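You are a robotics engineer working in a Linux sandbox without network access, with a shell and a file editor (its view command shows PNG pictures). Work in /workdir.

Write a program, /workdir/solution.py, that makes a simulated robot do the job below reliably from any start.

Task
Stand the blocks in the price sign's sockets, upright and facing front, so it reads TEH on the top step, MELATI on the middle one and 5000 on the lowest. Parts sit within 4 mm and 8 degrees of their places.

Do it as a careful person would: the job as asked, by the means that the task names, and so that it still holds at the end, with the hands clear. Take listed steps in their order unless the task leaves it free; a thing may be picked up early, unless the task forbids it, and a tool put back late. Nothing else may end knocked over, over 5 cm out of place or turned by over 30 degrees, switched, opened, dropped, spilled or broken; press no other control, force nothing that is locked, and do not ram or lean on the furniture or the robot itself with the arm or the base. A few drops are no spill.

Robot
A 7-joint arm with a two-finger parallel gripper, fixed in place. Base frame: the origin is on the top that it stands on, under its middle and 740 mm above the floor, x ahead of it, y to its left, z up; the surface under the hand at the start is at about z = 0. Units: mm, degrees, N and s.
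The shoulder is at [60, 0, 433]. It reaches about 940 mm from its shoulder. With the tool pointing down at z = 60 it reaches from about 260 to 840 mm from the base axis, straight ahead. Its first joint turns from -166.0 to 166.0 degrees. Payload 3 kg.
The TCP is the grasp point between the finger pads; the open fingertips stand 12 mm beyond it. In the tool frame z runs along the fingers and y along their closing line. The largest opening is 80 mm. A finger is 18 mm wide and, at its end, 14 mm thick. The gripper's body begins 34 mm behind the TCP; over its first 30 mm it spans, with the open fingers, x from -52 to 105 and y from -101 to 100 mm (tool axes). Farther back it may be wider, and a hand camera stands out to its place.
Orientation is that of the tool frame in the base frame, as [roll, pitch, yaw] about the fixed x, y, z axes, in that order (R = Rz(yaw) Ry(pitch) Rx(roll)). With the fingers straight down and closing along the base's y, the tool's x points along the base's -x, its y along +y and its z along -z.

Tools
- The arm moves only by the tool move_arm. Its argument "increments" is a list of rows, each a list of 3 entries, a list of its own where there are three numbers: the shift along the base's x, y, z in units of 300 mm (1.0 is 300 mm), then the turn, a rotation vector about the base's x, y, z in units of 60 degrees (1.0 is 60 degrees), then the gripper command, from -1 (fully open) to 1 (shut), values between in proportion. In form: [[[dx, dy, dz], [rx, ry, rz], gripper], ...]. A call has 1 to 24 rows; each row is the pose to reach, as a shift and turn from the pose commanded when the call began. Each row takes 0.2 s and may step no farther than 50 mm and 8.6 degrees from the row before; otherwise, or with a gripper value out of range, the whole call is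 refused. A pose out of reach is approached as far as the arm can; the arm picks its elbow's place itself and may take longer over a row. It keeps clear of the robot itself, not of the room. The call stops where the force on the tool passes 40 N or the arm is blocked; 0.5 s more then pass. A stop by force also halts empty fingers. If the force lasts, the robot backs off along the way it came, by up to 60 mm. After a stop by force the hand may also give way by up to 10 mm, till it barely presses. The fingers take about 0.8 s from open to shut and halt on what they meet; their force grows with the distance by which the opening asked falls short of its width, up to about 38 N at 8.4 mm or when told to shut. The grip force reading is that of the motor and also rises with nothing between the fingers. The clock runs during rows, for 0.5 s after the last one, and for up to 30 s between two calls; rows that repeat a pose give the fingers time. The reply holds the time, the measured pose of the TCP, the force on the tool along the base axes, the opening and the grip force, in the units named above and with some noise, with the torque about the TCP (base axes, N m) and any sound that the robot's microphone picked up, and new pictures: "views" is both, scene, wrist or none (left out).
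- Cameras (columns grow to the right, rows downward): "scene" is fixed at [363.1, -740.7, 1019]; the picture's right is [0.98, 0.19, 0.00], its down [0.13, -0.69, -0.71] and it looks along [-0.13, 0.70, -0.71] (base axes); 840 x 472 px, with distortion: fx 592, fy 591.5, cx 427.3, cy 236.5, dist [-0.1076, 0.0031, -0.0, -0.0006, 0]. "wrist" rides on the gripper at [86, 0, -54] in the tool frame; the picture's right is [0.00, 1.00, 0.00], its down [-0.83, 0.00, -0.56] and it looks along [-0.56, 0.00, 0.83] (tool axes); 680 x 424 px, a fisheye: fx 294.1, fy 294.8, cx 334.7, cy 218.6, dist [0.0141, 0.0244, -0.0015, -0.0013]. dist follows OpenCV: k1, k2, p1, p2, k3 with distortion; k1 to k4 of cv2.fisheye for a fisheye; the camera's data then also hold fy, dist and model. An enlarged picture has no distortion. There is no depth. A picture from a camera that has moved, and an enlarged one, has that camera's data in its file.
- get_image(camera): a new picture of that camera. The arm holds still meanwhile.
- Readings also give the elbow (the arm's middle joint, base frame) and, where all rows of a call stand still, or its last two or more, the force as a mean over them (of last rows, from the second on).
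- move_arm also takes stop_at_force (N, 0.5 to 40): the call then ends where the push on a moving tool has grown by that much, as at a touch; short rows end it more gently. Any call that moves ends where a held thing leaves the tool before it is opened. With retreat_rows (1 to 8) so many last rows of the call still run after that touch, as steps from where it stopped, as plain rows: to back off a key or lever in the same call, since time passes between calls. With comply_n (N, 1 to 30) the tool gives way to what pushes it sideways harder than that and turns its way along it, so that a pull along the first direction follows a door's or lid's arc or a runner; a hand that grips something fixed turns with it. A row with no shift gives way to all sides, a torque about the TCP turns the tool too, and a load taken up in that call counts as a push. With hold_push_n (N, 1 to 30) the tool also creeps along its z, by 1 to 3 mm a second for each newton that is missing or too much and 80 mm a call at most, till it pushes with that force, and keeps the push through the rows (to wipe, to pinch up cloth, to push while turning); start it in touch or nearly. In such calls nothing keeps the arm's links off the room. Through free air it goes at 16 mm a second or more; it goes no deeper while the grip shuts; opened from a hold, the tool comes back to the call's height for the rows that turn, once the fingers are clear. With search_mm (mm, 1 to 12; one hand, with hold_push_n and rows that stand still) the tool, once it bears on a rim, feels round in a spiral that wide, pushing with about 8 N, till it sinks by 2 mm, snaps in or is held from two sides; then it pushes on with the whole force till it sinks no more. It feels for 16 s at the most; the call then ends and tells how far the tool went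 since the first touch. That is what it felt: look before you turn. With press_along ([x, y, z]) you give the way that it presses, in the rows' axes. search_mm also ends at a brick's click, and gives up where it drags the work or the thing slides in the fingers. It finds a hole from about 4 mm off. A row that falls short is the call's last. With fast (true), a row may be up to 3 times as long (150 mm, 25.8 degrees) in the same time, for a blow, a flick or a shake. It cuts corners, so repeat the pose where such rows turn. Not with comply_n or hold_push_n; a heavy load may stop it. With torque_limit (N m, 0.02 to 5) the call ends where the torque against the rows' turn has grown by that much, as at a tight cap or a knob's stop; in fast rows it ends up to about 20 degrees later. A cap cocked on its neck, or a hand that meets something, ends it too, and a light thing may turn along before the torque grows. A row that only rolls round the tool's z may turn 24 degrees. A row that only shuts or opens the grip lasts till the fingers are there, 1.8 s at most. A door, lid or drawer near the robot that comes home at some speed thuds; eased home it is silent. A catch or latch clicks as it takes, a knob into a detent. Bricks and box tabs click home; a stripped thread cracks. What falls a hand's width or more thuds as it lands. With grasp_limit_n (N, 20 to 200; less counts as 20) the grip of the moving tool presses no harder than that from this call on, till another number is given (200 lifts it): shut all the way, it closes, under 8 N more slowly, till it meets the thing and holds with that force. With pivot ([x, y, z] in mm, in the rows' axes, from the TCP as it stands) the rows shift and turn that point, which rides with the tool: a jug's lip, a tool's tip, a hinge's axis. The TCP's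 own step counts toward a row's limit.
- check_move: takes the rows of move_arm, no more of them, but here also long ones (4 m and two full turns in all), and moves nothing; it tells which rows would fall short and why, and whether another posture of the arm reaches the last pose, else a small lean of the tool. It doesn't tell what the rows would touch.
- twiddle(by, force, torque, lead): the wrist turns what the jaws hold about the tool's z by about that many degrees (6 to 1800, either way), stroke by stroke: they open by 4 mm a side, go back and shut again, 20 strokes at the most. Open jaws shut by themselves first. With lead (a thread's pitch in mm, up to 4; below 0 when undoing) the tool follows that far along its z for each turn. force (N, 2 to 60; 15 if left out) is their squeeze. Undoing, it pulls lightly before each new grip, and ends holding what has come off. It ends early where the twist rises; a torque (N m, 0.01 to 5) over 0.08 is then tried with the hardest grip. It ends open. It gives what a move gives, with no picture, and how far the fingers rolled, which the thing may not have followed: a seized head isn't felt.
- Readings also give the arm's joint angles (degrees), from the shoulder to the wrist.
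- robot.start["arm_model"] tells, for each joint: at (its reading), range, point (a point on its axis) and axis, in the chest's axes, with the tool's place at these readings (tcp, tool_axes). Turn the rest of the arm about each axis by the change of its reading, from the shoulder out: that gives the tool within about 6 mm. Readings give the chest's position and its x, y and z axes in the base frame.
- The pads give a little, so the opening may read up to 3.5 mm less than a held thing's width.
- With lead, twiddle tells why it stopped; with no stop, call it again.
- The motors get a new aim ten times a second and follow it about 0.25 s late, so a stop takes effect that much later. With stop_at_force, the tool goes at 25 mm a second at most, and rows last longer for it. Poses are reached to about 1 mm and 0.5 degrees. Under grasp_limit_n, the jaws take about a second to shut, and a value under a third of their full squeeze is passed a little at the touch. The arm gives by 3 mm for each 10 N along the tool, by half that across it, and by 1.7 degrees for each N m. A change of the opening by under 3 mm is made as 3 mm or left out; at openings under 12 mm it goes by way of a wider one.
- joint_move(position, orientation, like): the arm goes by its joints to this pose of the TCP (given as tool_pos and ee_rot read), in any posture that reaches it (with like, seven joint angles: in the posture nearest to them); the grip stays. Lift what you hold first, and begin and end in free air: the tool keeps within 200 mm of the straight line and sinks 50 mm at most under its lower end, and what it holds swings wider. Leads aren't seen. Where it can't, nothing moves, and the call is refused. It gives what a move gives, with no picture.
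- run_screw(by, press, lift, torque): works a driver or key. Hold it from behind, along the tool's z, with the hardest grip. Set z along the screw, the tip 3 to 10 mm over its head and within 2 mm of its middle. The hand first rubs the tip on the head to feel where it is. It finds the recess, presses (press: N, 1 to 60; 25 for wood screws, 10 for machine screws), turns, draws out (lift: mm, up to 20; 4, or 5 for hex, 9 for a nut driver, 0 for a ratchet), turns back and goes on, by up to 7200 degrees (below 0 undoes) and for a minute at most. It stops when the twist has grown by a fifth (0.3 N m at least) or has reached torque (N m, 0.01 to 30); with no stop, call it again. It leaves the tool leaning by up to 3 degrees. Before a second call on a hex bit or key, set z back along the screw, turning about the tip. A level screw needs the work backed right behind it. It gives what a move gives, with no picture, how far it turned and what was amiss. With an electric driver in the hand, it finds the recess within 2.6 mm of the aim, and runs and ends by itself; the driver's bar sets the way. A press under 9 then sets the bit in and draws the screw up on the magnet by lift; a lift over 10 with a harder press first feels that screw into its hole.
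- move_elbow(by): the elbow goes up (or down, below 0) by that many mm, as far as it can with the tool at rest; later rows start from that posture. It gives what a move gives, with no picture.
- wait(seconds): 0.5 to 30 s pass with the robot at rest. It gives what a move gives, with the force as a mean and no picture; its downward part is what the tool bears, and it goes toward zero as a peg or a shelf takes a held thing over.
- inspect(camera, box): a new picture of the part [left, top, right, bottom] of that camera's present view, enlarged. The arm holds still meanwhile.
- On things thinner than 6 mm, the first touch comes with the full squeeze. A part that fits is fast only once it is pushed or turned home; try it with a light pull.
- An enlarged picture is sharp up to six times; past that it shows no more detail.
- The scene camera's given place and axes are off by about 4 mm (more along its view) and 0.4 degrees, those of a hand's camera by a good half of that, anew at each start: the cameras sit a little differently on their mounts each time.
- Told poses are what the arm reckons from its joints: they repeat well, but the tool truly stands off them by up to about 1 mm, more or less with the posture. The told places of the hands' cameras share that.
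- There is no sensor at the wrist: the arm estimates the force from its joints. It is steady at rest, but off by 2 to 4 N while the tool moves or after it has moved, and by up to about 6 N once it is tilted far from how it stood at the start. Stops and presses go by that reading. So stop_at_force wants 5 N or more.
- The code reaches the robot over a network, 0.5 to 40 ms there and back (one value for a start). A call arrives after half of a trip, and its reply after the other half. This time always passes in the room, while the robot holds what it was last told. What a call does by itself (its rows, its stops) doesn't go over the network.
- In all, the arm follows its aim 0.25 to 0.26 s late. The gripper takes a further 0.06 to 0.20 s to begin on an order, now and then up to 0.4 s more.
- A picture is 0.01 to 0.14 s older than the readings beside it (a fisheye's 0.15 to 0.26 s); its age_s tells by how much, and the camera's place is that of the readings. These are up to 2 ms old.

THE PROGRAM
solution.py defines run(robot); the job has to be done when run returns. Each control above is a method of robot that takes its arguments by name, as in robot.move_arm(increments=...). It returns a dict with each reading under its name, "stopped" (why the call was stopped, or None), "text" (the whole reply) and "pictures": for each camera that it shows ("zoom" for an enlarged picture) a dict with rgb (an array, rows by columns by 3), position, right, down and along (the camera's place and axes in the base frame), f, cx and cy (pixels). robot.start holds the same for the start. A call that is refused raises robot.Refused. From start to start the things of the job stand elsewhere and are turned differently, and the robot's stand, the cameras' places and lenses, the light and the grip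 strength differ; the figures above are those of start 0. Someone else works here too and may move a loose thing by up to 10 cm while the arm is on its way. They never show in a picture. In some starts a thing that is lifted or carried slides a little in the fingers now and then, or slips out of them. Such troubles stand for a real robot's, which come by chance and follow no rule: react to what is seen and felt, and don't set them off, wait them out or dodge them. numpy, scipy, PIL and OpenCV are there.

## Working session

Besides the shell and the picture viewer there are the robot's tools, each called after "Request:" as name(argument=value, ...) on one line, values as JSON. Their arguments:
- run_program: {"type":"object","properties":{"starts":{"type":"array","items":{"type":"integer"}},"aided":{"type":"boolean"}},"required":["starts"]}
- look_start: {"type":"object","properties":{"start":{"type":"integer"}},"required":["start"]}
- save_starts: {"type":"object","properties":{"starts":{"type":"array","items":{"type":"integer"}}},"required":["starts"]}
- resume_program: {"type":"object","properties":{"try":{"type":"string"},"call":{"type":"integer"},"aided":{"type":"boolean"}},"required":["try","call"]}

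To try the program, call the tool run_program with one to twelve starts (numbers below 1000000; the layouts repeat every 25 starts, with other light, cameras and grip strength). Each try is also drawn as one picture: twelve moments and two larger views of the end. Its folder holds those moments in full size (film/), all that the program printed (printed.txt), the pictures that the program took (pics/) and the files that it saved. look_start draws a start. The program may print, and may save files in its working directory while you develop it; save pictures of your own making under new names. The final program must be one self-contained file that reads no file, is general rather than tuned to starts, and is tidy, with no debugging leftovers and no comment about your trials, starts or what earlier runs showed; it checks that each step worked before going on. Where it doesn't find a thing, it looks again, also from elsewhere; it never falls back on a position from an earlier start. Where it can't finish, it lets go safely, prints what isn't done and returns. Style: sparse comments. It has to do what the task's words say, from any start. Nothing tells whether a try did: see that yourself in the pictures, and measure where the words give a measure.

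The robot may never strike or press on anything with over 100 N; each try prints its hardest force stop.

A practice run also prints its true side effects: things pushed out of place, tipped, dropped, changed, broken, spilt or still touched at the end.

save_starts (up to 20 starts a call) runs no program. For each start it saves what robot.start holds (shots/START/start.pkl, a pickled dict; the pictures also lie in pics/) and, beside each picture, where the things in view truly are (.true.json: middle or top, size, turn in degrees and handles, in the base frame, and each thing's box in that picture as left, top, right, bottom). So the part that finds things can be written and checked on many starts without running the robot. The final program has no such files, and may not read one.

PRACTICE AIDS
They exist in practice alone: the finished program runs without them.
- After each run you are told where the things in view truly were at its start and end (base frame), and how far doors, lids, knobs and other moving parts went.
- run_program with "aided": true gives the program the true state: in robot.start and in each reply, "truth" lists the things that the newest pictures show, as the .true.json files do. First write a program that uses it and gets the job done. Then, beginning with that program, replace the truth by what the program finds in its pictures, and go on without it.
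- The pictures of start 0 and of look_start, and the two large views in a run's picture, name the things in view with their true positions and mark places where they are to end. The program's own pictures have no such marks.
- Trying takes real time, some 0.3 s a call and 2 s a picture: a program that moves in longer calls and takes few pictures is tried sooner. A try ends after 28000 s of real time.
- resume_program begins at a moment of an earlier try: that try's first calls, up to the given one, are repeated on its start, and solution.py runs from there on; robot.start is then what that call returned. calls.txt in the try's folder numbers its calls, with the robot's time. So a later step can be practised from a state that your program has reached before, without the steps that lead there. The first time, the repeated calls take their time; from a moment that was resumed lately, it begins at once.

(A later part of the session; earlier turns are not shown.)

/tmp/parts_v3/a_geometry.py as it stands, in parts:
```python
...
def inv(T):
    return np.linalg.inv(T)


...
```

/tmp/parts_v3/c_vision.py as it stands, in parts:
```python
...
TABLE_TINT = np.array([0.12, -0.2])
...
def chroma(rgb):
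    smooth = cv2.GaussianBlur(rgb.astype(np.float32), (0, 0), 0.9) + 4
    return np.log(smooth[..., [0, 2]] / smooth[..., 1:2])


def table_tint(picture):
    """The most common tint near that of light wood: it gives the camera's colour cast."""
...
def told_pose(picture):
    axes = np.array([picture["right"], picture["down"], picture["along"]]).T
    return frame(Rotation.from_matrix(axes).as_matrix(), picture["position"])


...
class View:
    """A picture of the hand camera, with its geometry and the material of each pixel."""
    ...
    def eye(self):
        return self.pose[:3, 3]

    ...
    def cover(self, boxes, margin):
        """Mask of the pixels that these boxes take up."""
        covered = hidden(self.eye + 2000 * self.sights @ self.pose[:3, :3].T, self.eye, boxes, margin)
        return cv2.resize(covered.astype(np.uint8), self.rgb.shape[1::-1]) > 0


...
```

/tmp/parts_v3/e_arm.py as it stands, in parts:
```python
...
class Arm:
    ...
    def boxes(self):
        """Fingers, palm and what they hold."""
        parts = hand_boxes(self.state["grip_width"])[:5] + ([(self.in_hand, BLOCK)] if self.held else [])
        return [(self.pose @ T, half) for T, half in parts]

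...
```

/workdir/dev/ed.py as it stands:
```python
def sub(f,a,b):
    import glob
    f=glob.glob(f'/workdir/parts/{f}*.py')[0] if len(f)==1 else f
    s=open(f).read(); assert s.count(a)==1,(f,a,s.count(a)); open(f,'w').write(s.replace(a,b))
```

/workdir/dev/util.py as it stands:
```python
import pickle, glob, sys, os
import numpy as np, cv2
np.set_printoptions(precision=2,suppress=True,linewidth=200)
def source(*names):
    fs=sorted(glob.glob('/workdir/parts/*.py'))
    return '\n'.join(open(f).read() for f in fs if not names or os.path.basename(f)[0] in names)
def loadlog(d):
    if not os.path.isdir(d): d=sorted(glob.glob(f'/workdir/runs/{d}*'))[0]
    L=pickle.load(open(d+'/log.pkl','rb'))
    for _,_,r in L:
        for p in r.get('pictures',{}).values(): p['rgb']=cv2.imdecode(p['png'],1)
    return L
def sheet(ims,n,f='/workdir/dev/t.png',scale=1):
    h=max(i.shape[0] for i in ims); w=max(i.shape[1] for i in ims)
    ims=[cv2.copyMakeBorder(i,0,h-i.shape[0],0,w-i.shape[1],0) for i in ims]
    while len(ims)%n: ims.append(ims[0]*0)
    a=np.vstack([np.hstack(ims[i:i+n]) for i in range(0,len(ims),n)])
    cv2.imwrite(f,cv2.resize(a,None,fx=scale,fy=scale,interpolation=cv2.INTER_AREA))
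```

```bash
cd /workdir; cat parts/f_plan.py
```

```text
# ---------------------------------------------------------------- planning

def all_grasps():
    """Tool poses in a block's frame, with their closing axis, a number for their direction, and a cost."""
    offsets = [np.unique(np.r_[side, np.negative(side)]) for side in ((0, 6, 12), (0, 6.5, 9, 11), (0, 8, 15, 21, 24))]
    pad = np.array(list(itertools.product(np.linspace(-8, 8, 9), [0], np.linspace(-11, 11, 12))))
    grasps = []
    for number, (axis, side, angle) in enumerate(itertools.product(range(3), (1, -1), range(0, 360, 10))):
        y, z = side * np.eye(3)[axis], rot(axis, angle)[:, axis - 1]
        places = np.array(list(itertools.product(*[[0] if i == axis else offsets[i] for i in range(3)])))
        poses = frame(np.array([np.cross(y, z), y, z]).T, places)
        hold = (np.abs(apply(poses, pad)) <= BLOCK).all(-1).mean(-1)
        cost = 50 * (1 - hold) + 0.7 * np.abs(places @ np.cross(y, z)) + 0.1 * (places @ z) + 15 * (axis != 1)
        grasps += [(T, axis, number, c) for T, c, h in zip(poses, cost, hold) if h > 0.3]
    return [np.array(column) for column in zip(*grasps)]


GRASPS, GRASP_AXES, GRASP_DIRECTIONS, GRASP_COSTS = all_grasps()
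PLAYS = {16.0: 0, 7.0: 25}  # how much wider than the block the jaws open, and its cost
RELEASE = 8.0
SHORT = 5.0  # where the palm has no room, a block is let go this much short of the socket's floor
RESTS = np.array([np.eye(3), rot(1, 90), rot(1, -90), rot(0, 90), rot(0, -90), rot(0, 180)])


def way_up(tool):
    """The steepest direction in which open jaws leave a block without touching it."""
    return unit(UP - tool[..., :3, 1] * tool[..., 2:3, 1])


def perch_over(tool, in_hand, way):
    """The pose from which the hand comes down to this one, with itself and the block above LEVEL."""
    parts, halves = stack(hand_boxes(OPEN) + [(in_hand, BLOCK)])
    lowest = apply(tool @ parts, CORNERS * halves[:, None])[..., 2].min()
    return shifted(tool, way * max(LEVEL - lowest, 30) / way[2])


def slant_cost(tools):
    tilt = angle_between(tools[..., :3, 2], -UP)
    return np.where((tilt < 72) & (np.abs(tools[..., 2, 1]) < 0.65), 0.7 * tilt, np.inf)


def turns_needed(T, block):
    """How often a block at T has to be tipped over till it stands the right way up."""
    upward = T[2, 2] if block.glyph else abs(T[2, 2])
    return 0 if upward > 0.8 else 2 if upward < -0.8 else 1


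class Planner:
    """Chooses grasps and places for one block in the scene as it is now."""

    def __init__(self, scene, block, joints, failures):
        self.scene, self.block, self.joints, self.failures = scene, block, joints, failures
        self.obstacles = scene.obstacles(block)
        self.known = {}

    def clearance_cost(self, tools, ways, axes, play, extra=()):
        gap = np.where(np.isfinite(slant_cost(tools)), Space.FAR, -1)
        for axis, height in itertools.product(np.unique(axes), (0, 12, 28, 50, 85)):
            chosen = (axes == axis) & (gap > 1.5)
            space = Space(self.obstacles + list(extra), 2 * BLOCK[axis] + play)
            gap[chosen] = np.minimum(gap[chosen], space.hand_gap(shifted(tools[chosen], height * ways[chosen])))
        cost = slant_cost(tools) + 8 * np.maximum(5.5 - gap, 0)
        for failure in self.failures:
            cost += 40 * ((distance(tools, failure) < 30) & (np.abs(tools - failure)[:, :3, :3].max((1, 2)) < 0.25))
        return np.where(gap > 1.5, cost, np.inf)

    def reach(self, tool, in_hand, way, near):
        """Cost and joint angles of the perch from which the arm gets down to this pose."""
        perch = perch_over(tool, in_hand, way)
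        effort, q = Space(self.obstacles, 40).posture([perch, (perch + tool) / 2, tool], near)
        return 0.4 * effort, q

    def pick_costs(self, source, grasps, axes):
        tools = source @ grasps
        misses = sum((distance(tools, T) < 40) & (np.abs(tools[:, :3, 1] @ T[:3, 1]) > 0.9) for T in self.failures)
        barred = np.where(misses >= 2, np.inf, 0)
        return [barred + penalty + self.clearance_cost(tools, way_up(tools), axes, play, [(source, BLOCK)])
                for play, penalty in PLAYS.items()]

    def place_costs(self, target, grasps, axes):
        ways, in_socket = np.tile(UP, (len(grasps), 1)), target[2, 3] > BLOCK[2] + 1
        return [6 * short + self.clearance_cost(shifted(target @ grasps, short * UP), ways, axes, RELEASE)
                for short in (0, SHORT * in_socket)]

    def cached(self, costs, pose, chosen):
        known = self.known.setdefault((costs, pose.tobytes()), np.full((2, len(GRASPS)), np.nan))
        new = chosen[np.isnan(known[0, chosen])]
        known[:, new] = costs(pose, GRASPS[new], GRASP_AXES[new])
        return known

    def carries(self, source, target):
        """Yields cost, grasp, play and perch for each direction of grasp that takes the block from source to target."""
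        rough = GRASP_COSTS + slant_cost(source @ GRASPS) + slant_cost(target @ GRASPS)
        order = np.argsort(rough)[:np.isfinite(rough).sum()]
        done = set()
        for chunk in np.array_split(order, len(order) // 400 + 1):
            placing = self.cached(self.place_costs, target, chunk).min(0)
            chunk = chunk[np.isfinite(placing[chunk])]
            picking = self.cached(self.pick_costs, source, chunk)
            for cost, i in sorted(zip((GRASP_COSTS + placing + picking.min(0))[chunk], chunk)):
                if np.isfinite(cost) and GRASP_DIRECTIONS[i] not in done:
                    done.add(GRASP_DIRECTIONS[i])
                    G = GRASPS[i]
                    pick, q = self.reach(source @ G, inv(G), way_up(source @ G), self.joints)
                    place = np.inf if q is None else self.reach(target @ G, inv(G), UP, q)[0]
                    if np.isfinite(place):
                        yield cost + pick + place, G, list(PLAYS)[picking[:, i].argmin()], q

    def carry(self, source, target, choices=8):
        return min(itertools.islice(self.carries(source, target), choices), key=lambda plan: plan[0], default=None)

    def is_tight(self, target):
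        """Whether a block can't be put here by its front and back, so that its neighbours have to wait."""
        by_faces = np.nonzero((GRASP_AXES == 1) & (slant_cost(target @ GRASPS) < 25))[0]
        costs = (GRASP_COSTS + self.cached(self.place_costs, target, by_faces).min(0))[by_faces]
        return all(self.reach(target @ G, inv(G), UP, self.joints)[1] is None
                   for G in GRASPS[by_faces[np.argsort(costs)[:np.isfinite(costs).sum()]]])

    def spots(self):
        """A few bare places on the table with room for the hand round them."""
        cells = GRID[::4, ::4][cv2.erode(self.scene.bare.astype(np.uint8), disc(6))[::4, ::4] > 0]
        room = point_gap(cells[:, None] + 10 * UP, *stack([part for part in self.obstacles if part is not TABLE])).min(1)
        cost = (0.3 * np.abs(np.linalg.norm((cells - SHOULDER)[:, :2], axis=1) - 480) + 0.6 * np.maximum(170 - room, 0)
                + 0.1 * np.linalg.norm(cells - self.scene.stand[:3, 3], axis=1) + 0.5 * np.maximum(60 - cells[:, 0], 0))
        cost[(room < 55) | (self.scene.inside(cells) < 70)] = np.inf
        spots = []
        while len(spots) < 3 and np.isfinite(cost).any():
            spots.append(cells[cost.argmin()])
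            cost[np.linalg.norm(cells - spots[-1], axis=1) < 130] = np.inf
        return spots

    def rests(self, source, turns):
        """Poses on the table that leave this many tips to do, the least turned from source first."""
        poses = []
        for spot in self.spots():
            swing = rot(2, heading(spot - SHOULDER) - heading(source[:3, 3] - SHOULDER)) @ source[:3, :3]
            here = [frame(rot(2, yaw) @ R, spot + UP * (np.abs(R[2]) @ BLOCK)) for R in RESTS for yaw in range(0, 360, 45)]
            poses += sorted((T for T in here if turns_needed(T, self.block) == turns),
                            key=lambda T: -(T[:3, :3] * swing).sum())
        return poses

    def leads_on(self, rest, seats):
        """Whether the block can be taken from this rest to a socket, or to a rest that is nearer to that."""
        turns = turns_needed(rest, self.block)
        targets = self.rests(rest, turns - 1)[:8] if turns else seats
        return not targets or any(self.carry(rest, T, 1) for T in targets)

    def by_way_of_table(self, seats):
        """The carry to a place on the table from which the block gets farther, and that place."""
        source = self.block.pose
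        for turns in range(turns_needed(source, self.block) + 1):
            for rest in self.rests(source, turns):
                if self.carry(source, rest, 1) and self.leads_on(rest, seats):
                    return self.carry(source, rest), rest
        return None, None

    def put(self, in_hand, targets):
        """The first of these places that the block can go to as it is held, and the perch over it."""
        for target in targets:
            if np.isfinite(self.place_costs(target, inv(in_hand)[None], closing_axis(in_hand)[None])).any():
                q = self.reach(target @ inv(in_hand), in_hand, UP, self.joints)[1]
                if q is not None:
                    return target, q
        return None, None


def viewpoint(arm, scene, target, facings, eyes):
    """Joint angles for a picture of the target from about one of these directions, and away from these eyes."""
    yaw, tilt, lean, bearing, span = np.array(list(itertools.product(
        range(0, 360, 15), range(-36, 40, 12), (-20, 0, 20), (-22, 0, 22), (240, 290, 350))), float).T
    R = pointing_down(yaw, tilt, lean)
    sight = (R @ arm.camera[:3, :3] @ rot(1, bearing) @ rot(0, 9))[:, :, 2]
    eye = target - sight * span[:, None]
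    tools = frame(R, eye - R @ arm.camera[:3, 3])
    cost = (2 * np.min([angle_between(-sight, facing) for facing in facings], axis=0)
            + 0.3 * np.abs(tilt) + 0.6 * np.abs(lean) + 0.4 * np.abs(bearing) + 0.2 * np.abs(span - 270))
    cost += 80 * hidden(eye, target, [part for part in scene.solids() if point_gap(target, *part) > 3])
    for used in eyes:
        cost += 50 * (np.linalg.norm(eye - used, axis=1) < 90)
    order = np.argsort(cost)[:2500]
    space, best = arm.space(scene.room + [EVERYTHING]), (np.inf, None)
    for i in order[space.hand_gap(tools[order]) > 15]:
        if cost[i] + 30 > best[0]:
            break
        effort, q = space.posture([tools[i]], arm.joints)
        best = min(best, (cost[i] + 0.5 * effort, q), key=lambda option: option[0])
    return best[1]
```

```bash
cd /workdir; cat parts/g_job.py; cat dev/c3.py dev/c2.py dev/build.sh dev/trace.py dev/log.py dev/sum.py
```

```text
# ---------------------------------------------------------------- the job

# Poses for pictures of the whole table: bearings, tilt, radius and height. Later ones serve when a thing isn't found.
OVERVIEWS = [((60, 0, -60), 15, 370, 430), ((80, 30, -25, -80), 30, 380, 400), ((70, 15, -35, -85), 5, 350, 450)]
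MOUNT_DOUBT = np.array([2.5, 2.5, 2.5, 0.25, 0.25, 0.25])
OVER_SOCKET = SOCKET_DEPTH + 12.0
SEATING_FORCE = 18.0
SOCKET_ATTEMPTS = 4  # before a block is set down and gripped anew
MOST_TROUBLES = 20


class Job:
    def __init__(self, robot):
        self.robot, self.arm = robot, Arm(robot)
        self.scene, self.views = None, []
        self.failures = []  # tool poses at which something went wrong
        self.tight, self.given_up = [], set()
        self.surveys_in_vain = 0
        self.attempts = 0  # to get rid of the held block
        self.rest = None  # where the held block is to be set down, if not in a socket

    # ------------------------------------------------------------ looking

    def survey(self):
        """Finds everything anew."""
        arm = self.arm
        arm.rise()
        if not arm.held:
            arm.grip(OPEN)
        room = self.scene.room if self.scene else [PLATE, POLE, TABLE]
        bearings, tilt, radius, height = OVERVIEWS[self.surveys_in_vain % len(OVERVIEWS)]
        self.views = []
        for bearing in bearings[::1 if arm.pose[1, 3] > 0 else -1]:
            T = frame(pointing_down(bearing, tilt), SHOULDER * [1, 1, 0] + rot(2, bearing) @ [radius, 0, height])
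            q = arm.space(room).posture([T], arm.joints)[1]
            if q is not None:
                arm.travel(q, room)
                self.views.append(arm.look())
        overviews = list(self.views)
        self.scene = scene = Scene(overviews)
        self.measure_stand()
        scene.add_trays(self.views)
        self.examine(apply(scene.stand, CORNERS * [130, 80, 65] + 65 * UP))
        self.find_blocks(overviews)
        self.read_blocks()
        scene.add_clutter([view for view in self.views if view.lens is not None])
        self.find_tight_sockets()

    def look_at(self, target, facings):
        q = viewpoint(self.arm, self.scene, target, facings, [view.eye for view in self.views])
        if q is not None:
            self.arm.travel(q, self.scene.room)
            self.views.append(self.arm.look())
        return q is not None

    def measure_stand(self):
        """Looks at the stand from the side and the front; that also shows how the camera really sits on the hand."""
        scene = self.scene
        x, y, _, centre = scene.stand[:3].T
        for facings in ([x + 2 * UP, -x + 2 * UP], [-y + 1.1 * UP]):
            self.look_at(centre + 65 * UP, facings)
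        for view in self.views:
            view.pose = view.told
        scene.stand = fit(self.views, STAND_SHAPE, settle(self.views, STAND_SHAPE, scene.stand, "stand"), "stand", [],
                          [20, 20, 0, 0, 0, 10], (8, 6, 4, 3, 2, 2, 2), MOUNT_DOUBT)
        self.arm.reseat = inv(self.views[0].told) @ self.views[0].pose
        if min(evidence([view], STAND_SHAPE, scene.stand, "stand", [], 2)[:2].min() for view in self.views[-2:]) < SURE_OF_STAND:
            raise Trouble("the pictures of the stand don't agree")

    def examine(self, region):
        """Enlarges this region of the last picture, and further where a block's face is still too small to read."""
        scene, wide, zoomed = self.scene, self.views[-1], []
        while region is not None:
            view = self.arm.zoom(wide, region)
            scene.add_blocks(view, [earlier for earlier in self.views if earlier is not wide])
            for block in scene.blocks:
                block.read(view, scene.solids(block))
            self.views.append(view)
            spots = [T[:3, 3] for block in scene.blocks if not block.glyph for T in block.fronts()
                     if front_detail(wide, T, scene.solids(block)) > 0.25]
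            spots = [spot for spot in spots if all(np.linalg.norm(spot - seen) > 20 for seen in zoomed)]
            zoomed += spots[:1]
            region = spots[0] + 35 * CORNERS if spots else None

    def find_blocks(self, overviews):
        """Has a close look at each patch in a block's colour that is still unexplained."""
        scene, visited = self.scene, []
        while len(scene.blocks) + bool(self.arm.held) < len(SOCKETS) and len(visited) < 8:
            spots = [view.at_height(pixel, 35) for view in overviews for pixel, _ in scene.strays(view)]
            spots = [spot for spot in spots if sum(np.linalg.norm(spot - seen) < 45 for seen in visited) == 0]
            if not spots:
                return
            trays = [T for T in scene.trays if all(np.linalg.norm(T[:3, 3] + 35 * UP - seen) > 1 for seen in visited)
                     and any(point_gap(spot - 35 * UP, T, np.r_[TRAY, 1]) < 5 for spot in spots)]
            if trays:
                T = min(trays, key=lambda T: distance(T, self.arm.pose))
                side = -T[:3, 1] * np.sign(T[:3, 1] @ (T[:3, 3] - SHOULDER))
                facing, half = side + 1.3 * UP, [135, 85, 35]
            else:
                T, half = frame(p=spots[0] - 35 * UP), [80, 80, 50]
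                facing = -scene.stand[:3, 1] + 2 * UP
            visited.append(T[:3, 3] + 35 * UP)
            if self.look_at(visited[-1], [facing]):
                self.examine(apply(T, CORNERS * half + 35 * UP))

    def read_blocks(self):
        """Looks at each unread block from up to three sides, from the robot's first."""
        visited = []
        while True:
            options = []
            for block in self.scene.blocks:
                spot = block.pose[:3, 3]
                visits = sum(np.linalg.norm(spot - seen) < 15 for seen in visited)
                fronts = [-T[:3, 1] for T in block.fronts() if T[2, 1] < 0.35]
                fronts.sort(key=lambda front: front @ (spot - SHOULDER))
                if not block.glyph and fronts and visits < 3:
                    options.append((spot, fronts[visits % len(fronts)]))
            if not options:
                return
            spot, front = options[0]
            visited.append(spot)
            if self.look_at(spot, [front + 0.9 * UP]):
                self.examine(spot + 45 * CORNERS)

    # ------------------------------------------------------------ handling

    def pick(self, block, plan):
        arm, scene = self.arm, self.scene
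        _, grasp, play, q = plan
        arm.grip(2 * BLOCK[closing_axis(inv(grasp))] + play)
        self.failures.append(block.pose @ grasp)
        arm.travel(q, scene.room)
        if not scene.refit(block, [arm.look()], CLOSE_SHAPE):
            raise Trouble("a block is no longer where it was")
        tool = block.pose @ grasp
        if not arm.descend(tool) or distance(arm.pose, tool) > 3:
            raise Trouble("the hand met something on its way to a block")
        opening, in_hand = arm.opening, squared(inv(arm.pose) @ block.pose)
        arm.grip(0)
        if not arm.grips(in_hand):
            arm.grip(opening)
            raise Trouble("the fingers missed a block")
        self.failures.pop()
        arm.held, arm.in_hand, arm.as_picked, self.attempts = block, in_hand, in_hand, 0
        scene.blocks.remove(block)
        arm.rise(way_up(tool))

    def insert(self, socket):
        """Lowers the held block into the socket and lets go, unless it has slid in the fingers."""
        arm, scene = self.arm, self.scene

        def tool(height):
            return shifted(seat(scene.stand, socket) @ inv(arm.in_hand), height * UP)

        def height_left():
            return arm.pose[2, 3] - tool(0)[2, 3]

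        for low in (False, True):  # the stand is measured best from above, the block against the stand
            if low and not arm.descend(tool(OVER_SOCKET)):
                raise Trouble("the block met something on its way to the socket")
            view = arm.look(between_fingers=True)
            unmoved = arm.track_held(view, scene.solids()) if low or self.attempts <= 2 else True
            scene.check_stand(view, arm.boxes(), whole=not low)
            if not unmoved:
                return
        gaps = Space(scene.obstacles(), arm.state["grip_width"]).hand_gap(np.array([tool(0), tool(SHORT)]))
        short = gaps[0] < min(gaps[1] - 1, 3)
        arm.descend(tool(SOCKET_DEPTH + 5))
        arm.descend(tool(SHORT if short else -1.5), SEATING_FORCE, step=4)
        if (SHORT + 2 if short else 3.5) < height_left() < SOCKET_DEPTH + 4:
            arm.feel_for_hole()
        if height_left() > SHORT + 3:
            raise Trouble("the block doesn't go into its socket")
        self.let_go(seat(scene.stand, socket), press=height_left() > 2.5)

    def let_go(self, target, press=False):
        """Opens, rises, and checks that the block stays at the target."""
        arm, block = self.arm, self.arm.held
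        arm.grip(2 * BLOCK[closing_axis(arm.in_hand)] + RELEASE)
        block.pose = target
        self.scene.blocks.append(block)
        if press:
            self.press_home(target)
        arm.rise()
        view = arm.look()
        if self.scene.socket_of(block) is not None:  # feeling for the socket may have shifted the stand
            self.scene.check_stand(view, arm.boxes(), whole=True)
        if not self.scene.refit(block, [view], CLOSE_SHAPE):
            raise Trouble("a block didn't stay where it was put")

    def press_home(self, target):
        """Presses on the block's top with the shut fingertips."""
        arm = self.arm
        tips = apply(frame(arm.aim[:3, :3]), CORNERS * [9, 0, 12])
        tip = tips[tips[:, 2] < tips[:, 2].min() + 1].mean(0)
        touching = frame(arm.aim[:3, :3], target[:3, 3] + BLOCK[2] * UP - tip)
        arm.glide(shifted(arm.aim, (touching[2, 3] + SHORT + 8 - arm.aim[2, 3]) * UP))
        arm.grip(0)
        arm.glide(shifted(touching, (SHORT + 8) * UP))
        arm.descend(shifted(touching, -1 * UP), step=1.5)

    def put(self):
        """Takes the held block to its socket if it can go there, or else to the table."""
        arm, scene, block = self.arm, self.scene, self.arm.held
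        self.attempts += 1
        planner = self.planner(block)
        sockets = self.sockets_for(block) if self.attempts <= SOCKET_ATTEMPTS else []
        seats = [seat(scene.stand, k) for k in sockets]
        rests = (T for turns in range(3) for T in planner.rests(arm.pose @ arm.in_hand, turns))
        target, q = planner.put(arm.in_hand, itertools.chain(seats if self.rest is None else [self.rest], rests))
        if target is None:
            raise Trouble("there is no place for the block as it is held")
        socket = next((k for k, T in zip(sockets, seats) if T is target), None)
        self.failures.append(target @ inv(arm.in_hand))
        arm.travel(q, scene.room)
        if socket is None:
            self.set_down(target)
        else:
            self.insert(socket)
        self.failures.pop()
        arm.rise()

    def set_down(self, target):
        """Sets the held block on the table, unless it has slid in the fingers; in the end, as it comes."""
        arm, insist = self.arm, self.attempts > SOCKET_ATTEMPTS + 1
        if not arm.track_held(arm.look(between_fingers=True), self.scene.solids()) and not insist:
            return
        tool = target @ inv(arm.in_hand)
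        if arm.descend(shifted(tool, 3 * UP)):
            arm.descend(shifted(tool, -6 * UP), force=6, step=2)
        if arm.pose[2, 3] > tool[2, 3] + (40 if insist else 7):
            raise Trouble("the block met something on its way to the table")
        self.let_go(target)
        self.views = [arm.look()]
        self.read_blocks()

    # ------------------------------------------------------------ choosing

    def planner(self, block):
        return Planner(self.scene, block, self.arm.joints, self.failures)

    def find_tight_sockets(self):
        planner = Planner(self.scene, None, self.arm.joints, [])
        planner.obstacles = self.scene.room + stand_boxes(self.scene.stand)
        self.tight = [k for k in self.unfilled() if planner.is_tight(seat(self.scene.stand, k))]

    def unfilled(self):
        filled = {self.scene.socket_of(block) for block in self.scene.blocks} if self.scene else set()
        return [k for k in range(len(SOCKETS)) if k not in filled]

    def due(self):
        """The empty sockets of the lowest unfinished step; the tight ones alone, if there are such."""
        sockets = [k for k in self.unfilled() if k not in self.given_up]
        sockets = [k for k in sockets if SOCKETS[k][1] == SOCKETS[sockets[0]][1]]
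        return [k for k in sockets if k in self.tight] or sockets

    def in_the_way(self, socket, without=None):
        T = seat(self.scene.stand, socket)
        return [block for block in self.scene.blocks if block is not without
                and min(gap_to(shifted(T, height * UP), [(block.pose, BLOCK)]) for height in (0, 50)) < 2.5]

    def sockets_for(self, block):
        return [k for k in self.due() if SOCKETS[k][0] == block.glyph and not self.in_the_way(k, block)]

    def fetch(self):
        """Picks up the block that helps most; tells whether there was one."""
        scene = self.scene
        loose = [block for block in scene.blocks if scene.socket_of(block) is None]
        for k in self.due():
            plans = [(plan, block) for block in loose if k in self.sockets_for(block)
                     for plan in [self.planner(block).carry(block.pose, seat(scene.stand, k))] if plan]
            if plans:
                plan, block = min(plans, key=lambda option: option[0][0])
                self.rest = None
                self.pick(block, plan)
                return True
        needed = [block for block in loose if self.sockets_for(block)]
        if not needed:
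            needed = [block for k in self.due() for block in loose
                      if not block.glyph and block.material == material_of(SOCKETS[k][0])]
        busy = [block.pose for block in needed] + [seat(scene.stand, k) for k in self.due()]
        near = [block for block in loose if block not in needed and scene.ground(block.pose[None, :3, 3])[0] > TRAY_FLOOR
                or block not in needed and any(distance(block.pose, other.pose) < 120 for other in needed)]
        for block in needed + sorted(near, key=lambda block: min(distance(block.pose, T) for T in busy)):
            seats = [seat(scene.stand, k) for k in self.sockets_for(block)]
            plan, self.rest = self.planner(block).by_way_of_table(seats)
            if plan:
                self.pick(block, plan)
                return True
        return False

    def work(self):
        """Goes on till a fresh survey shows nothing left that can be done."""
        stale, troubles = True, 0
        for _ in range(120):
            try:
                surveyed = stale
                if stale:
                    self.survey()
                    stale = False
                if self.arm.held:
                    self.put()
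                elif self.due() and self.fetch():
                    self.surveys_in_vain = 0
                elif not self.due() and surveyed:
                    return
                else:
                    stale, self.failures = True, []
                    self.surveys_in_vain += surveyed
                    if self.surveys_in_vain >= len(OVERVIEWS):
                        self.given_up.update(self.due())
                        self.surveys_in_vain = 0
            except (Trouble, self.robot.Refused) as trouble:
                print(f"Looking again: {trouble}.")
                self.surveys_in_vain += stale
                stale, troubles = True, troubles + 1
                if troubles > MOST_TROUBLES:
                    return

    def finish(self):
        """Sets down what is still held, lifts the hand clear and tells what isn't done."""
        arm = self.arm
        try:
            arm.rise()
            if arm.held:
                planner = self.planner(arm.held)
                target, q = planner.put(arm.in_hand, [T for turns in range(3) for T in planner.rests(arm.pose, turns)])
                if q is not None:
                    arm.travel(q, self.scene.room)
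                arm.descend(shifted(arm.aim, -arm.aim[2, 3] * UP))
                arm.grip(arm.state["grip_width"] + RELEASE)
                arm.rise()
        except (Trouble, self.robot.Refused) as trouble:
            print(f"While clearing up: {trouble}.")
        missing = [f"{SOCKETS[k][0]} of {ROWS[SOCKETS[k][1]]}" for k in self.unfilled()]
        print("Not done: " + ", ".join(missing) + "." if missing else "The sign reads " + " ".join(ROWS[::-1]) + ".")


def run(robot):
    job = Job(robot)
    job.work()
    job.finish()
from c2 import *
import json
S=shots(); rows=[]
for n,s in S.items():
    p=s['pictures']['wrist']; ch=chroma(p['rgb']); v=View(p,np.eye(4),np.zeros(2),[])
    tool=frame(Rotation.from_euler('xyz',s['ee_rot'],degrees=True).as_matrix(),s['tool_pos'])
    hb=[(tool@T,h) for T,h in hand_boxes(80)]
    palm=v.cover(hb[4:5],-2)&v.valid; hand=v.cover(hb[:5],3)
    px=np.dstack(np.meshgrid(np.arange(680),np.arange(424))); P=v.at_height(px,0)
    near=(np.linalg.norm(P[...,:2]-tool[:2,3],axis=-1)<300)&v.valid&~hand
    t=ch[near]; g=np.median(ch[palm],0)
    H,ex,ey=np.histogram2d(*t.T,bins=100,range=[[-1,1],[-1,1]]); H=cv2.GaussianBlur(H,(0,0),1.5); i,j=np.unravel_index(H.argmax(),H.shape); mode=np.array([ex[i],ey[j]])+.01
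    share=(np.linalg.norm(t-mode,axis=1)<.07).mean()
    rows.append([n,*g,*mode,*(mode-g),share,*(table_tint(p)-mode),palm.sum(),np.median(p['rgb'][near])])
A=np.array(rows); np.set_printoptions(precision=2)
print('palm, mode, mode-palm, share, old-mode, npalm, level'); print(A.min(0)); print(np.median(A,0)); print(A.max(0)); print(A.std(0))
print(A[(np.abs(A[:,8:10]).max(1)>.03)|(A[:,7]<.45)|(np.abs(A[:,5:7]-np.median(A[:,5:7],0)).max(1)>.06)])
from c1 import *
def shots():
    S={}
    for d in sorted(glob.glob('/workdir/shots/*'),key=lambda d:int(d.split('/')[-1])):
        S[int(d.split('/')[-1])]=pickle.load(open(d+'/start.pkl','rb'))
    return S
if __name__=='__main__':
    S=shots(); ims=[]
    for n,s in S.items():
        if n<100: continue
        im=s['pictures']['wrist']['rgb'][...,::-1].copy(); cv2.putText(im,str(n),(5,50),0,1.8,(0,0,255),4); ims.append(im)
    sheet(ims,8,scale=.33)
#!/bin/sh
cd /workdir
if [ "$1" = final ]; then cat parts/*.py > solution.py; else cat parts/*.py dev/trace.py $1 dev/log.py > solution.py; fi
python3 -m py_compile solution.py && python3 -m pyflakes solution.py 2>/dev/null | head

# ---- development only: traces the job's steps
np.set_printoptions(precision=1, suppress=True, linewidth=200)
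import builtins as _b
_tf = open('trace.txt', 'w', buffering=1)
def print(*a):
    _b.print(*a, file=_tf)
    if str(a[0]).startswith(('Looking', 'Not done', 'The sign', 'While', 'real')): _b.print(*a)
def _pose(T): return '%s y%.1f up%s' % (T[:3, 3].round(1), heading(T[:, 0]), T[:3, 2].round(2).tolist())
def _wrap(cls, name, before=None, after=None):
    f = getattr(cls, name)
    def g(s, *a, **k):
        if before: print('[%d] %s %s' % (LOG.n, name, before(s, *a, **k)))
        r = f(s, *a, **k)
        if after: print('[%d]   %s -> %s' % (LOG.n, name, after(s, r, *a, **k)))
        return r
    setattr(cls, name, g)
def _grasp(G): return 'xyz'[closing_axis(inv(G))] + ' %s' % G[:3, 3]
_wrap(Job, 'survey', lambda s: 't=%.0f' % s.arm.state['t'], lambda s, r: 'stand %s tight %s reseat %s trays %s clutter %s wall %s\n' % (_pose(s.scene.stand), s.tight, difference(s.arm.reseat, np.eye(4)).round(2).tolist(), [_pose(T) for T in s.scene.trays], [(T[:2, 3].round(), h[:2].round()) for T, h in s.scene.clutter[:1]], '%.0f y%.0f' % (point_gap(np.zeros(3), *s.scene.room[3]), heading(s.scene.room[3][0][:, 0]))) + '\n'.join('      %s %.2f %s k=%s' % (b.glyph, b.match, _pose(b.pose), s.scene.socket_of(b)) for b in s.scene.blocks))
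_wrap(Job, 'pick', lambda s, b, plan: 't=%.0f %s %s cost %.0f %s tilt %.0f play %d q %s rest %s' % (s.arm.state['t'], b.glyph, b.pose[:3, 3].round(), plan[0], _grasp(plan[1]), angle_between((b.pose @ plan[1])[:3, 2], -UP), plan[2], plan[3].round(), None if s.rest is None else _pose(s.rest)))
_wrap(Job, 'look_at', None, lambda s, r, t, f: '%s %s eye %s' % (r, t.round(), s.views[-1].eye.round()))
_f1 = Arm.track_held
def _th(s, view, others):
    r = _f1(s, view, others)
    print('[%d]   held %s vs picked %s ev %s' % (LOG.n, r, difference(s.in_hand, s.as_picked), evidence([view], BLOCK_SHAPE, s.pose @ s.in_hand, s.held.material, others, 1.4).round(2).tolist())); return r
Arm.track_held = _th
_f2 = Scene.check_stand
def _ts(s, view, others, whole):
    a = s.stand
    try: _f2(s, view, others, whole)
    finally: print('[%d]   stand %s ev %s' % (LOG.n, difference(s.stand, a)[[0, 1, 5]], evidence([view], STAND_SHAPE, s.stand, 'stand', others + [(b.pose, BLOCK) for b in s.blocks], 2).round(2).tolist()))
Scene.check_stand = _ts
MOST_TROUBLES = 7
_f3 = Scene.refit
def _rf(s, block, views, shape=BLOCK_SHAPE):
    a = block.pose; r = _f3(s, block, views, shape)
    if len(views) == 1 and views[0].lens is not None:
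        print('[%d]   refit %s %s %s ev %s' % (LOG.n, block.glyph, r, difference(block.pose, a), evidence(views, shape, block.pose, block.material, s.blinds(block), 1.4).round(2).tolist()))
    return r
Scene.refit = _rf
_wrap(Job, 'let_go', lambda s, T, press=False: 'block off %s force %s press %s' % (difference(s.arm.pose @ s.arm.in_hand, T), s.arm.state['wrist_force'], press))
_wrap(Arm, 'feel_for_hole', lambda s: 'z %.1f' % s.pose[2, 3], lambda s, r: 'z %.1f' % s.pose[2, 3])

# ---- development only: records every call
import pickle as _pk, time as _tm
def _packed(r):
    return dict(r, pictures={k: dict({a: b for a, b in p.items() if a != 'rgb'}, png=cv2.imencode('.png', p['rgb'])[1]) for k, p in r.get('pictures', {}).items()})
class _Log:
    def __init__(s, robot):
        s._r = robot; s.start = robot.start; s.Refused = robot.Refused; s.calls = [('start', {}, _packed(robot.start))]; s.n = 0
    def __getattr__(s, name):
        f = getattr(s._r, name)
        def call(**kw):
            s.n += 1
            try:
                r = f(**kw)
            except s.Refused as e:
                s.calls.append((name, kw, None)); print('   REFUSED', name, e); raise
            s.calls.append((name, kw, _packed(r)))
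            if r.get('stopped') or 'sound' in r['text']:
                print('   [%d] %s t=%s STOPPED: %s' % (s.n, name, r.get('t'), (r.get('stopped') or '')[:60]), [l for l in r['text'].split('\n') if 'sound' in l])
            return r
        return call
_run = run
def run(robot):
    global LOG
    LOG = _Log(robot); t0 = _tm.time(); c0 = _tm.process_time()
    try:
        _run(LOG)
    finally:
        print('real %.0f s, cpu %.0f s, %d MB' % (_tm.time() - t0, _tm.process_time() - c0, __import__('resource').getrusage(0).ru_maxrss // 1024))
        _pk.dump(LOG.calls, open('log.pkl', 'wb'))
# sum.py RUN... : the unusual events in the traces
import sys,glob,re
for run in sys.argv[1:]:
  for d in sorted(glob.glob(f'/workdir/runs/{run}*')):
    L=open(d+'/trace.txt').read().split('\n'); print('=====',d.split('/')[-1],'refused',sum('REFUSED' in l for l in L),'looks',sum('look_at' in l for l in L),'surveys',sum('survey t=' in l for l in L))
    nums=lambda s:[abs(float(x)) for x in re.findall(r'-?\d+\.\d*',s)]
    lo=[1,1,1]; last=''
    for l in L:
        show=any(k in l for k in ('Looking','Not done','The sign','While','real','feel_for','press True','False [','held False','look_at -> False','None 0.76'))
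        if ' pick ' in l: last=l; show='rest None' not in l
        if 'vs picked' in l and max(nums(l.split('vs picked')[1].split('ev')[0]))>.1: show=True
        if ' refit ' in l and max(nums(l.split('ev')[0].split(None,4)[-1]))>3.5: show=True
        if 'survey ->' in l and 'tight []' not in l: print(l[:90])
        for i,k in enumerate((' refit ',' stand [',' held ')):
            if k in l and ' ev ' in l: lo[i]=min(lo[i],*nums(l.split(' ev ')[1])[:2 if i==1 else 3])
        if 'Looking' in l: print('   after',last[:110])
        if show: print(l[:175])
    print('least evidence refit/stand/held',lo)
```

```bash
cd /workdir/dev; cat > /tmp/e1.py <<'EOF'
from ed import sub
sub('c', '''TABLE_TINT = np.array([0.12, -0.2])
''', '''WOOD_FROM_GREY = np.array([0.12, -0.22])
''')
sub('c', '''def table_tint(picture):
    """The most common tint near that of light wood: it gives the camera's colour cast."""
    tints = chroma(picture["rgb"])[::3, ::3].reshape(-1, 2)
    tint = TABLE_TINT
    for radius in (0.13, 0.1, 0.07, 0.05, 0.05):
        near = np.linalg.norm(tints - tint, axis=1) < radius
        tint = np.median(tints[near], axis=0) if near.any() else tint
    return tint
''', '''def table_tint(picture, palm):
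    """The table's tint in this camera, sought from that of the gripper's grey palm."""
    view, tints = View(picture, np.eye(4), 0, []), chroma(picture["rgb"])
    tint = np.median(tints[view.cover([palm], -2) & view.valid], axis=0) + WOOD_FROM_GREY
    for radius in (0.08, 0.06, 0.05, 0.05):
        near = np.linalg.norm(tints - tint, axis=-1) < radius
        tint = np.median(tints[near], axis=0) if near.any() else tint
    return tint
''')
sub('e', '''        self.camera, self.reseat, self.tint = inv(self.pose) @ told_pose(picture), np.eye(4), table_tint(picture)
''', '''        self.camera, self.reseat = inv(self.pose) @ told_pose(picture), np.eye(4)
        self.tint = table_tint(picture, self.boxes()[4])
''')
EOF
cp /tmp/e1.py ./e1.py; python3 e1.py; rm e1.py; cd ..; dev/build.sh; cd dev; sed -i 's/table_tint(p)-mode/table_tint(p,hb[4])-mode/' c3.py; cat c1.py | head -30; python3 c3.py
```

```text
from util import *
exec(source('a','b','c','d'))
COL={'table':(90,140,170),'white':(255,255,255),'yellow':(0,255,255),'stand':(20,60,140),'teal':(130,130,0),'blue':(255,60,0),'cloth':(0,200,0)}
def classes(v):
    o=np.zeros(v.rgb.shape,np.uint8)
    for k,c in COL.items(): o[v.mask(k)]=c
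    return o
def pics(run):
    L=pickle.load(open(sorted(glob.glob(f'/workdir/runs/{run}*'))[0]+'/log.pkl','rb'))
    return [(i,dict(p,rgb=cv2.imdecode(p['png'],1))) for i,(n,k,r) in enumerate(L) if r for c,p in r.get('pictures',{}).items() if c!='scene']
if __name__=='__main__':
    P=pics(sys.argv[1]); tint=table_tint(P[0][1]); print(tint); ims=[]
    for i,p in P[:4]:
        v=View(p,np.eye(4),tint,[]); ims+=[v.rgb[...,::-1],classes(v)]
    sheet(ims,4,scale=.65)
palm, mode, mode-palm, share, old-mode, npalm, level
[   0.     -0.16   -0.09   -0.03   -0.31    0.09   -0.28    0.46   -0.01   -0.01 9318.     62.  ]
[ 1014.5      0.01     0.       0.13    -0.23     0.12    -0.22     0.7     -0.       0.   10160.      90.  ]
[ 1058.       0.14     0.11     0.25    -0.13     0.16    -0.18     0.84     0.01     0.01 10937.     137.  ]
[475.71   0.04   0.04   0.04   0.04   0.01   0.02   0.1    0.01   0.01 379.71  13.98]
[]
```

Request:
run_program(starts=[112,1032,1014,1017,1015,1016])

```text
start 112: the program ran to its end; ended at 515 s after 279 calls; force stops 0; side effects: none; picture: runs/027_start112/film.png
truly, at the start (base frame, mm): stepped sign stand middle [544.0, 74.0, 45.0], turned -150.0 degrees; letter block middle [314.0, -40.0, 31.0], turned -135.0 degrees; letter block middle [673.0, 321.0, 31.0], turned -133.0 degrees; letter block middle [415.0, -59.0, 31.0], turned -135.0 degrees; letter block middle [775.0, 305.0, 31.0], turned -133.0 degrees; letter block middle [292.0, -182.0, 31.0], turned -135.0 degrees; letter block middle [753.0, 406.0, 31.0], turned -133.0 degrees; letter block middle [273.0, -81.0, 31.0], turned -135.0 degrees; letter block middle [695.0, 221.0, 31.0], turned -133.0 degrees; letter block middle [374.0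, -100.0, 31.0], turned -135.0 degrees; number block middle [815.0, 347.0, 31.0], turned -133.0 degrees; number block middle [713.0, 363.0, 31.0], turned -133.0 degrees; number block middle [232.0, -122.0, 31.0], turned -135.0 degrees; number block middle [735.0, 263.0, 31.0], turned -133.0 degrees; teal letter tray middle [726.0, 311.0, 7.0], turned -133.0 degrees; blue letter tray middle [325.0, -92.0, 7.0], turned -135.0 degrees
truly, at the end (base frame, mm): stepped sign stand middle [544.0, 74.0, 45.0], turned -150.0 degrees; letter block middle [599.0, 57.0, 105.0], turned -149.0 degrees; letter block middle [589.0, 109.0, 73.0], turned -150.0 degrees; letter block middle [533.0, 19.0, 105.0], turned -149.0 degrees; letter block middle [623.0, 128.0, 73.0], turned -150.0 degrees; letter block middle [566.0, 37.0, 105.0], turned -149.0 degrees; letter block middle [557.0, 91.0, 73.0], turned -150.0 degrees; letter block middle [524.0, 71.0, 73.0], turned -150.0 degrees; letter block middle [492.0, 52.0, 73.0], turned -150.0 degrees; letter block middle [459.0, 33.0, 73.0], turned -150.0 degrees; number block middle [564.0, 152.0, 41.0], turned -150.0 degrees; number block middle [531.0, 133.0, 41.0], turned -150.0 degrees; number block middle [466.0, 95.0, 41.0], turned -150.0 degrees; number block middle [499.0, 114.0, 41.0], turned -150.0 degrees; teal letter tray middle [725.0, 312.0, 7.0], turned -133.0 degrees; blue letter tray middle [325.0, -92.0, 7.0], turned -135.0 degrees
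Looking again: the pictures of the stand don't agree.
The sign reads TEH MELATI 5000.
real 677 s, cpu 53 s, 266 MB

start 1032: the program ran to its end; ended at 559 s after 280 calls; force stops 0; side effects: none; picture: runs/027_start1032/film.png
truly, at the start (base frame, mm): stepped sign stand middle [284.0, 384.0, 45.0], turned -84.0 degrees; letter block middle [247.0, 129.0, 31.0], turned -84.0 degrees; letter block middle [258.0, 684.0, 31.0], turned -98.0 degrees; letter block middle [324.0, 196.0, 31.0], turned -84.0 degrees; letter block middle [350.0, 730.0, 31.0], turned -98.0 degrees; letter block middle [344.0, 24.0, 31.0], turned -84.0 degrees; letter block middle [275.0, 799.0, 31.0], turned -98.0 degrees; letter block middle [253.0, 72.0, 31.0], turned -84.0 degrees; letter block middle [334.0, 615.0, 31.0], turned -98.0 degrees; letter block middle [331.0, 139.0, 31.0], turned -84.0 degrees; number block middle [359.0, 787.0, 31.0], turned -98.0 degrees; number block middle [266.0, 742.0, 31.0], turned -98.0 degrees; number block middle [260.0, 14.0, 31.0], turned -84.0 degrees; number block middle [342.0, 672.0, 31.0], turned -98.0 degrees; blue letter tray middle [295.0, 106.0, 7.0], turned -84.0 degrees
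truly, at the end (base frame, mm): stepped sign stand middle [284.0, 383.0, 45.0], turned -84.0 degrees; letter block middle [322.0, 425.0, 105.0], turned -84.0 degrees; letter block middle [270.0, 439.0, 73.0], turned -84.0 degrees; letter block middle [330.0, 350.0, 105.0], turned -84.0 degrees; letter block middle [267.0, 477.0, 73.0], turned -84.0 degrees; letter block middle [325.0, 388.0, 105.0], turned -84.0 degrees; letter block middle [274.0, 402.0, 73.0], turned -84.0 degrees; letter block middle [278.0, 364.0, 73.0], turned -84.0 degrees; letter block middle [282.0, 326.0, 73.0], turned -84.0 degrees; letter block middle [286.0, 288.0, 73.0], turned -84.0 degrees; number block middle [221.0, 434.0, 41.0], turned -84.0 degrees; number block middle [228.0, 359.0, 41.0], turned -84.0 degrees; number block middle [232.0, 321.0, 41.0], turned -84.0 degrees; number block middle [224.0, 396.0, 41.0], turned -85.0 degrees; blue letter tray middle [295.0, 106.0, 7.0], turned -84.0 degrees; teal letter tray middle [307.0, 707.0, 7.0], turned -98.0 degrees
The sign reads TEH MELATI 5000.
real 732 s, cpu 65 s, 250 MB

start 1014: the program ran to its end; ended at 566 s after 307 calls; force stops 0; side effects: none; picture: runs/027_start1014/film.png
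truly, at the start (base frame, mm): stepped sign stand middle [302.0, 187.0, 45.0], turned -95.0 degrees; letter block middle [254.0, -75.0, 31.0], turned -87.0 degrees; letter block middle [255.0, 473.0, 31.0], turned -101.0 degrees; letter block middle [335.0, -12.0, 31.0], turned -87.0 degrees; letter block middle [350.0, 515.0, 31.0], turned -101.0 degrees; letter block middle [346.0, -185.0, 31.0], turned -87.0 degrees; letter block middle [277.0, 587.0, 31.0], turned -101.0 degrees; letter block middle [257.0, -132.0, 31.0], turned -87.0 degrees; letter block middle [328.0, 401.0, 31.0], turned -101.0 degrees; letter block middle [339.0, -70.0, 31.0], turned -87.0 degrees; number block middle [360.0, 572.0, 31.0], turned -101.0 degrees; number block middle [266.0, 530.0, 31.0], turned -101.0 degrees; number block middle [261.0, -190.0, 31.0], turned -87.0 degrees; number block middle [339.0, 458.0, 31.0], turned -101.0 degrees; blue letter tray middle [300.0, -101.0, 7.0], turned -87.0 degrees
truly, at the end (base frame, mm): stepped sign stand middle [302.0, 187.0, 45.0], turned -95.0 degrees; letter block middle [347.0, 221.0, 105.0], turned -95.0 degrees; letter block middle [300.0, 244.0, 73.0], turned -95.0 degrees; letter block middle [341.0, 146.0, 105.0], turned -96.0 degrees; letter block middle [303.0, 282.0, 73.0], turned -95.0 degrees; letter block middle [344.0, 183.0, 105.0], turned -95.0 degrees; letter block middle [296.0, 206.0, 73.0], turned -95.0 degrees; letter block middle [292.0, 168.0, 73.0], turned -95.0 degrees; letter block middle [288.0, 131.0, 73.0], turned -95.0 degrees; letter block middle [285.0, 94.0, 73.0], turned -95.0 degrees; number block middle [250.0, 249.0, 41.0], turned -95.0 degrees; number block middle [243.0, 174.0, 41.0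], turned -95.0 degrees; number block middle [239.0, 136.0, 41.0], turned -95.0 degrees; number block middle [247.0, 211.0, 41.0], turned -95.0 degrees; teal letter tray middle [305.0, 493.0, 7.0], turned -101.0 degrees; blue letter tray middle [301.0, -102.0, 7.0], turned -89.0 degrees
Looking again: a block is no longer where it was.
The sign reads TEH MELATI 5000.
real 739 s, cpu 59 s, 235 MB

start 1017: the program ran to its end; ended at 547 s after 276 calls; force stops 0; side effects: none; picture: runs/027_start1017/film.png
truly, at the start (base frame, mm): stepped sign stand middle [302.0, 294.0, 45.0], turned -83.0 degrees; letter block middle [255.0, 42.0, 31.0], turned -90.0 degrees; letter block middle [251.0, 575.0, 31.0], turned -90.0 degrees; letter block middle [340.0, 100.0, 31.0], turned -90.0 degrees; letter block middle [336.0, 634.0, 31.0], turned -90.0 degrees; letter block middle [340.0, -74.0, 31.0], turned -90.0 degrees; letter block middle [250.0, 691.0, 31.0], turned -90.0 degrees; letter block middle [255.0, -16.0, 31.0], turned -90.0 degrees; letter block middle [337.0, 518.0, 31.0], turned -90.0 degrees; letter block middle [340.0, 42.0, 31.0], turned -90.0 degrees; number block middle [335.0, 692.0, 31.0], turned -90.0 degrees; number block middle [251.0, 633.0, 31.0], turned -90.0 degrees; number block middle [255.0, -74.0, 31.0], turned -90.0 degrees; number block middle [336.0, 576.0, 31.0], turned -90.0 degrees; teal letter tray middle [296.0, 604.0, 7.0], turned -90.0 degrees; blue letter tray middle [300.0, 13.0, 7.0], turned -90.0 degrees
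truly, at the end (base frame, mm): stepped sign stand middle [302.0, 294.0, 45.0], turned -83.0 degrees; letter block middle [339.0, 337.0, 105.0], turned -83.0 degrees; letter block middle [288.0, 349.0, 73.0], turned -82.0 degrees; letter block middle [349.0, 261.0, 105.0], turned -83.0 degrees; letter block middle [283.0, 387.0, 73.0], turned -83.0 degrees; letter block middle [344.0, 299.0, 105.0], turned -83.0 degrees; letter block middle [292.0, 311.0, 73.0], turned -82.0 degrees; letter block middle [297.0, 274.0, 73.0], turned -82.0 degrees; letter block middle [302.0, 237.0, 73.0], turned -83.0 degrees; letter block middle [307.0, 199.0, 73.0], turned -83.0 degrees; number block middle [238.0, 343.0, 41.0], turned -82.0 degrees; number block middle [248.0, 268.0, 41.0], turned -83.0 degrees; number block middle [252.0, 230.0, 41.0], turned -83.0 degrees; number block middle [243.0, 305.0, 41.0], turned -83.0 degrees; teal letter tray middle [296.0, 604.0, 7.0], turned -90.0 degrees; blue letter tray middle [300.0, 13.0, 7.0], turned -90.0 degrees
The sign reads TEH MELATI 5000.
real 714 s, cpu 68 s, 248 MB

start 1015: the program ran to its end; ended at 571 s after 286 calls; force stops 0; side effects: none; picture: runs/027_start1015/film.png
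truly, at the start (base frame, mm): stepped sign stand middle [257.0, 289.0, 45.0], turned -92.0 degrees; letter block middle [250.0, 44.0, 31.0], turned -90.0 degrees; letter block middle [246.0, 578.0, 31.0], turned -99.0 degrees; letter block middle [335.0, 102.0, 31.0], turned -90.0 degrees; letter block middle [339.0, 622.0, 31.0], turned -99.0 degrees; letter block middle [335.0, -72.0, 31.0], turned -90.0 degrees; letter block middle [264.0, 693.0, 31.0], turned -99.0 degrees; letter block middle [250.0, -14.0, 31.0], turned -90.0 degrees; letter block middle [320.0, 507.0, 31.0], turned -99.0 degrees; letter block middle [335.0, 44.0, 31.0], turned -90.0 degrees; number block middle [348.0, 679.0, 31.0], turned -99.0 degrees; number block middle [255.0, 635.0, 31.0], turned -99.0 degrees; number block middle [250.0, -72.0, 31.0], turned -90.0 degrees; number block middle [329.0, 564.0, 31.0], turned -99.0 degrees; blue letter tray middle [295.0, 15.0, 7.0], turned -90.0 degrees; teal letter tray middle [295.0, 599.0, 7.0], turned -99.0 degrees
truly, at the end (base frame, mm): stepped sign stand middle [257.0, 289.0, 45.0], turned -92.0 degrees; letter block middle [301.0, 325.0, 105.0], turned -92.0 degrees; letter block middle [252.0, 346.0, 73.0], turned -92.0 degrees; letter block middle [298.0, 250.0, 105.0], turned -92.0 degrees; letter block middle [253.0, 384.0, 73.0], turned -92.0 degrees; letter block middle [300.0, 288.0, 105.0], turned -92.0 degrees; letter block middle [250.0, 308.0, 73.0], turned -92.0 degrees; letter block middle [249.0, 270.0, 73.0], turned -92.0 degrees; letter block middle [248.0, 232.0, 73.0], turned -92.0 degrees; letter block middle [246.0, 194.0, 73.0], turned -92.0 degrees; number block middle [202.0, 348.0, 41.0], turned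 -92.0 degrees; number block middle [199.0, 272.0, 41.0], turned -92.0 degrees; number block middle [198.0, 234.0, 41.0], turned -92.0 degrees; number block middle [201.0, 310.0, 41.0], turned -92.0 degrees; teal letter tray middle [295.0, 599.0, 7.0], turned -99.0 degrees; blue letter tray middle [295.0, 15.0, 7.0], turned -90.0 degrees
The sign reads TEH MELATI 5000.
real 765 s, cpu 67 s, 251 MB

start 1016: the program ran to its end; ended at 515 s after 264 calls; force stops 0; side effects: none; picture: runs/027_start1016/film.png
truly, at the start (base frame, mm): stepped sign stand middle [499.0, 53.0, 45.0], turned -135.0 degrees; letter block middle [277.0, -96.0, 31.0], turned -131.0 degrees; letter block middle [661.0, 296.0, 31.0], turned -148.0 degrees; letter block middle [379.0, -108.0, 31.0], turned -131.0 degrees; letter block middle [755.0, 255.0, 31.0], turned -148.0 degrees; letter block middle [265.0, -239.0, 31.0], turned -131.0 degrees; letter block middle [759.0, 358.0, 31.0], turned -148.0 degrees; letter block middle [239.0, -140.0, 31.0], turned -131.0 degrees; letter block middle [657.0, 193.0, 31.0], turned -148.0 degrees; letter block middle [341.0, -151.0, 31.0], turned -131.0 degrees; number block middle [805.0, 286.0, 31.0], turned -148.0 degrees; number block middle [710.0, 327.0, 31.0], turned -148.0 degrees; number block middle [201.0, -184.0, 31.0], turned -131.0 degrees; number block middle [706.0, 224.0, 31.0], turned -148.0 degrees; blue letter tray middle [292.0, -147.0, 7.0], turned -131.0 degrees; teal letter tray middle [710.0, 273.0, 7.0], turned -148.0 degrees
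truly, at the end (base frame, mm): stepped sign stand middle [499.0, 53.0, 45.0], turned -135.0 degrees; letter block middle [555.0, 50.0, 105.0], turned -135.0 degrees; letter block middle [533.0, 99.0, 73.0], turned -135.0 degrees; letter block middle [501.0, -4.0, 105.0], turned -135.0 degrees; letter block middle [561.0, 126.0, 73.0], turned -135.0 degrees; letter block middle [528.0, 24.0, 105.0], turned -135.0 degrees; letter block middle [506.0, 71.0, 73.0], turned -135.0 degrees; letter block middle [480.0, 45.0, 73.0], turned -135.0 degrees; letter block middle [453.0, 18.0, 73.0], turned -135.0 degrees; letter block middle [426.0, -9.0, 73.0], turned -135.0 degrees; number block middle [498.0, 134.0, 41.0], turned -135.0 degrees; number block middle [444.0, 80.0, 41.0], turned -135.0 degrees; number block middle [417.0, 53.0, 41.0], turned -135.0 degrees; number block middle [472.0, 107.0, 41.0], turned -135.0 degrees; blue letter tray middle [292.0, -147.0, 7.0], turned -131.0 degrees; teal letter tray middle [710.0, 273.0, 7.0], turned -148.0 degrees
The sign reads TEH MELATI 5000.
real 682 s, cpu 53 s, 249 MB
```

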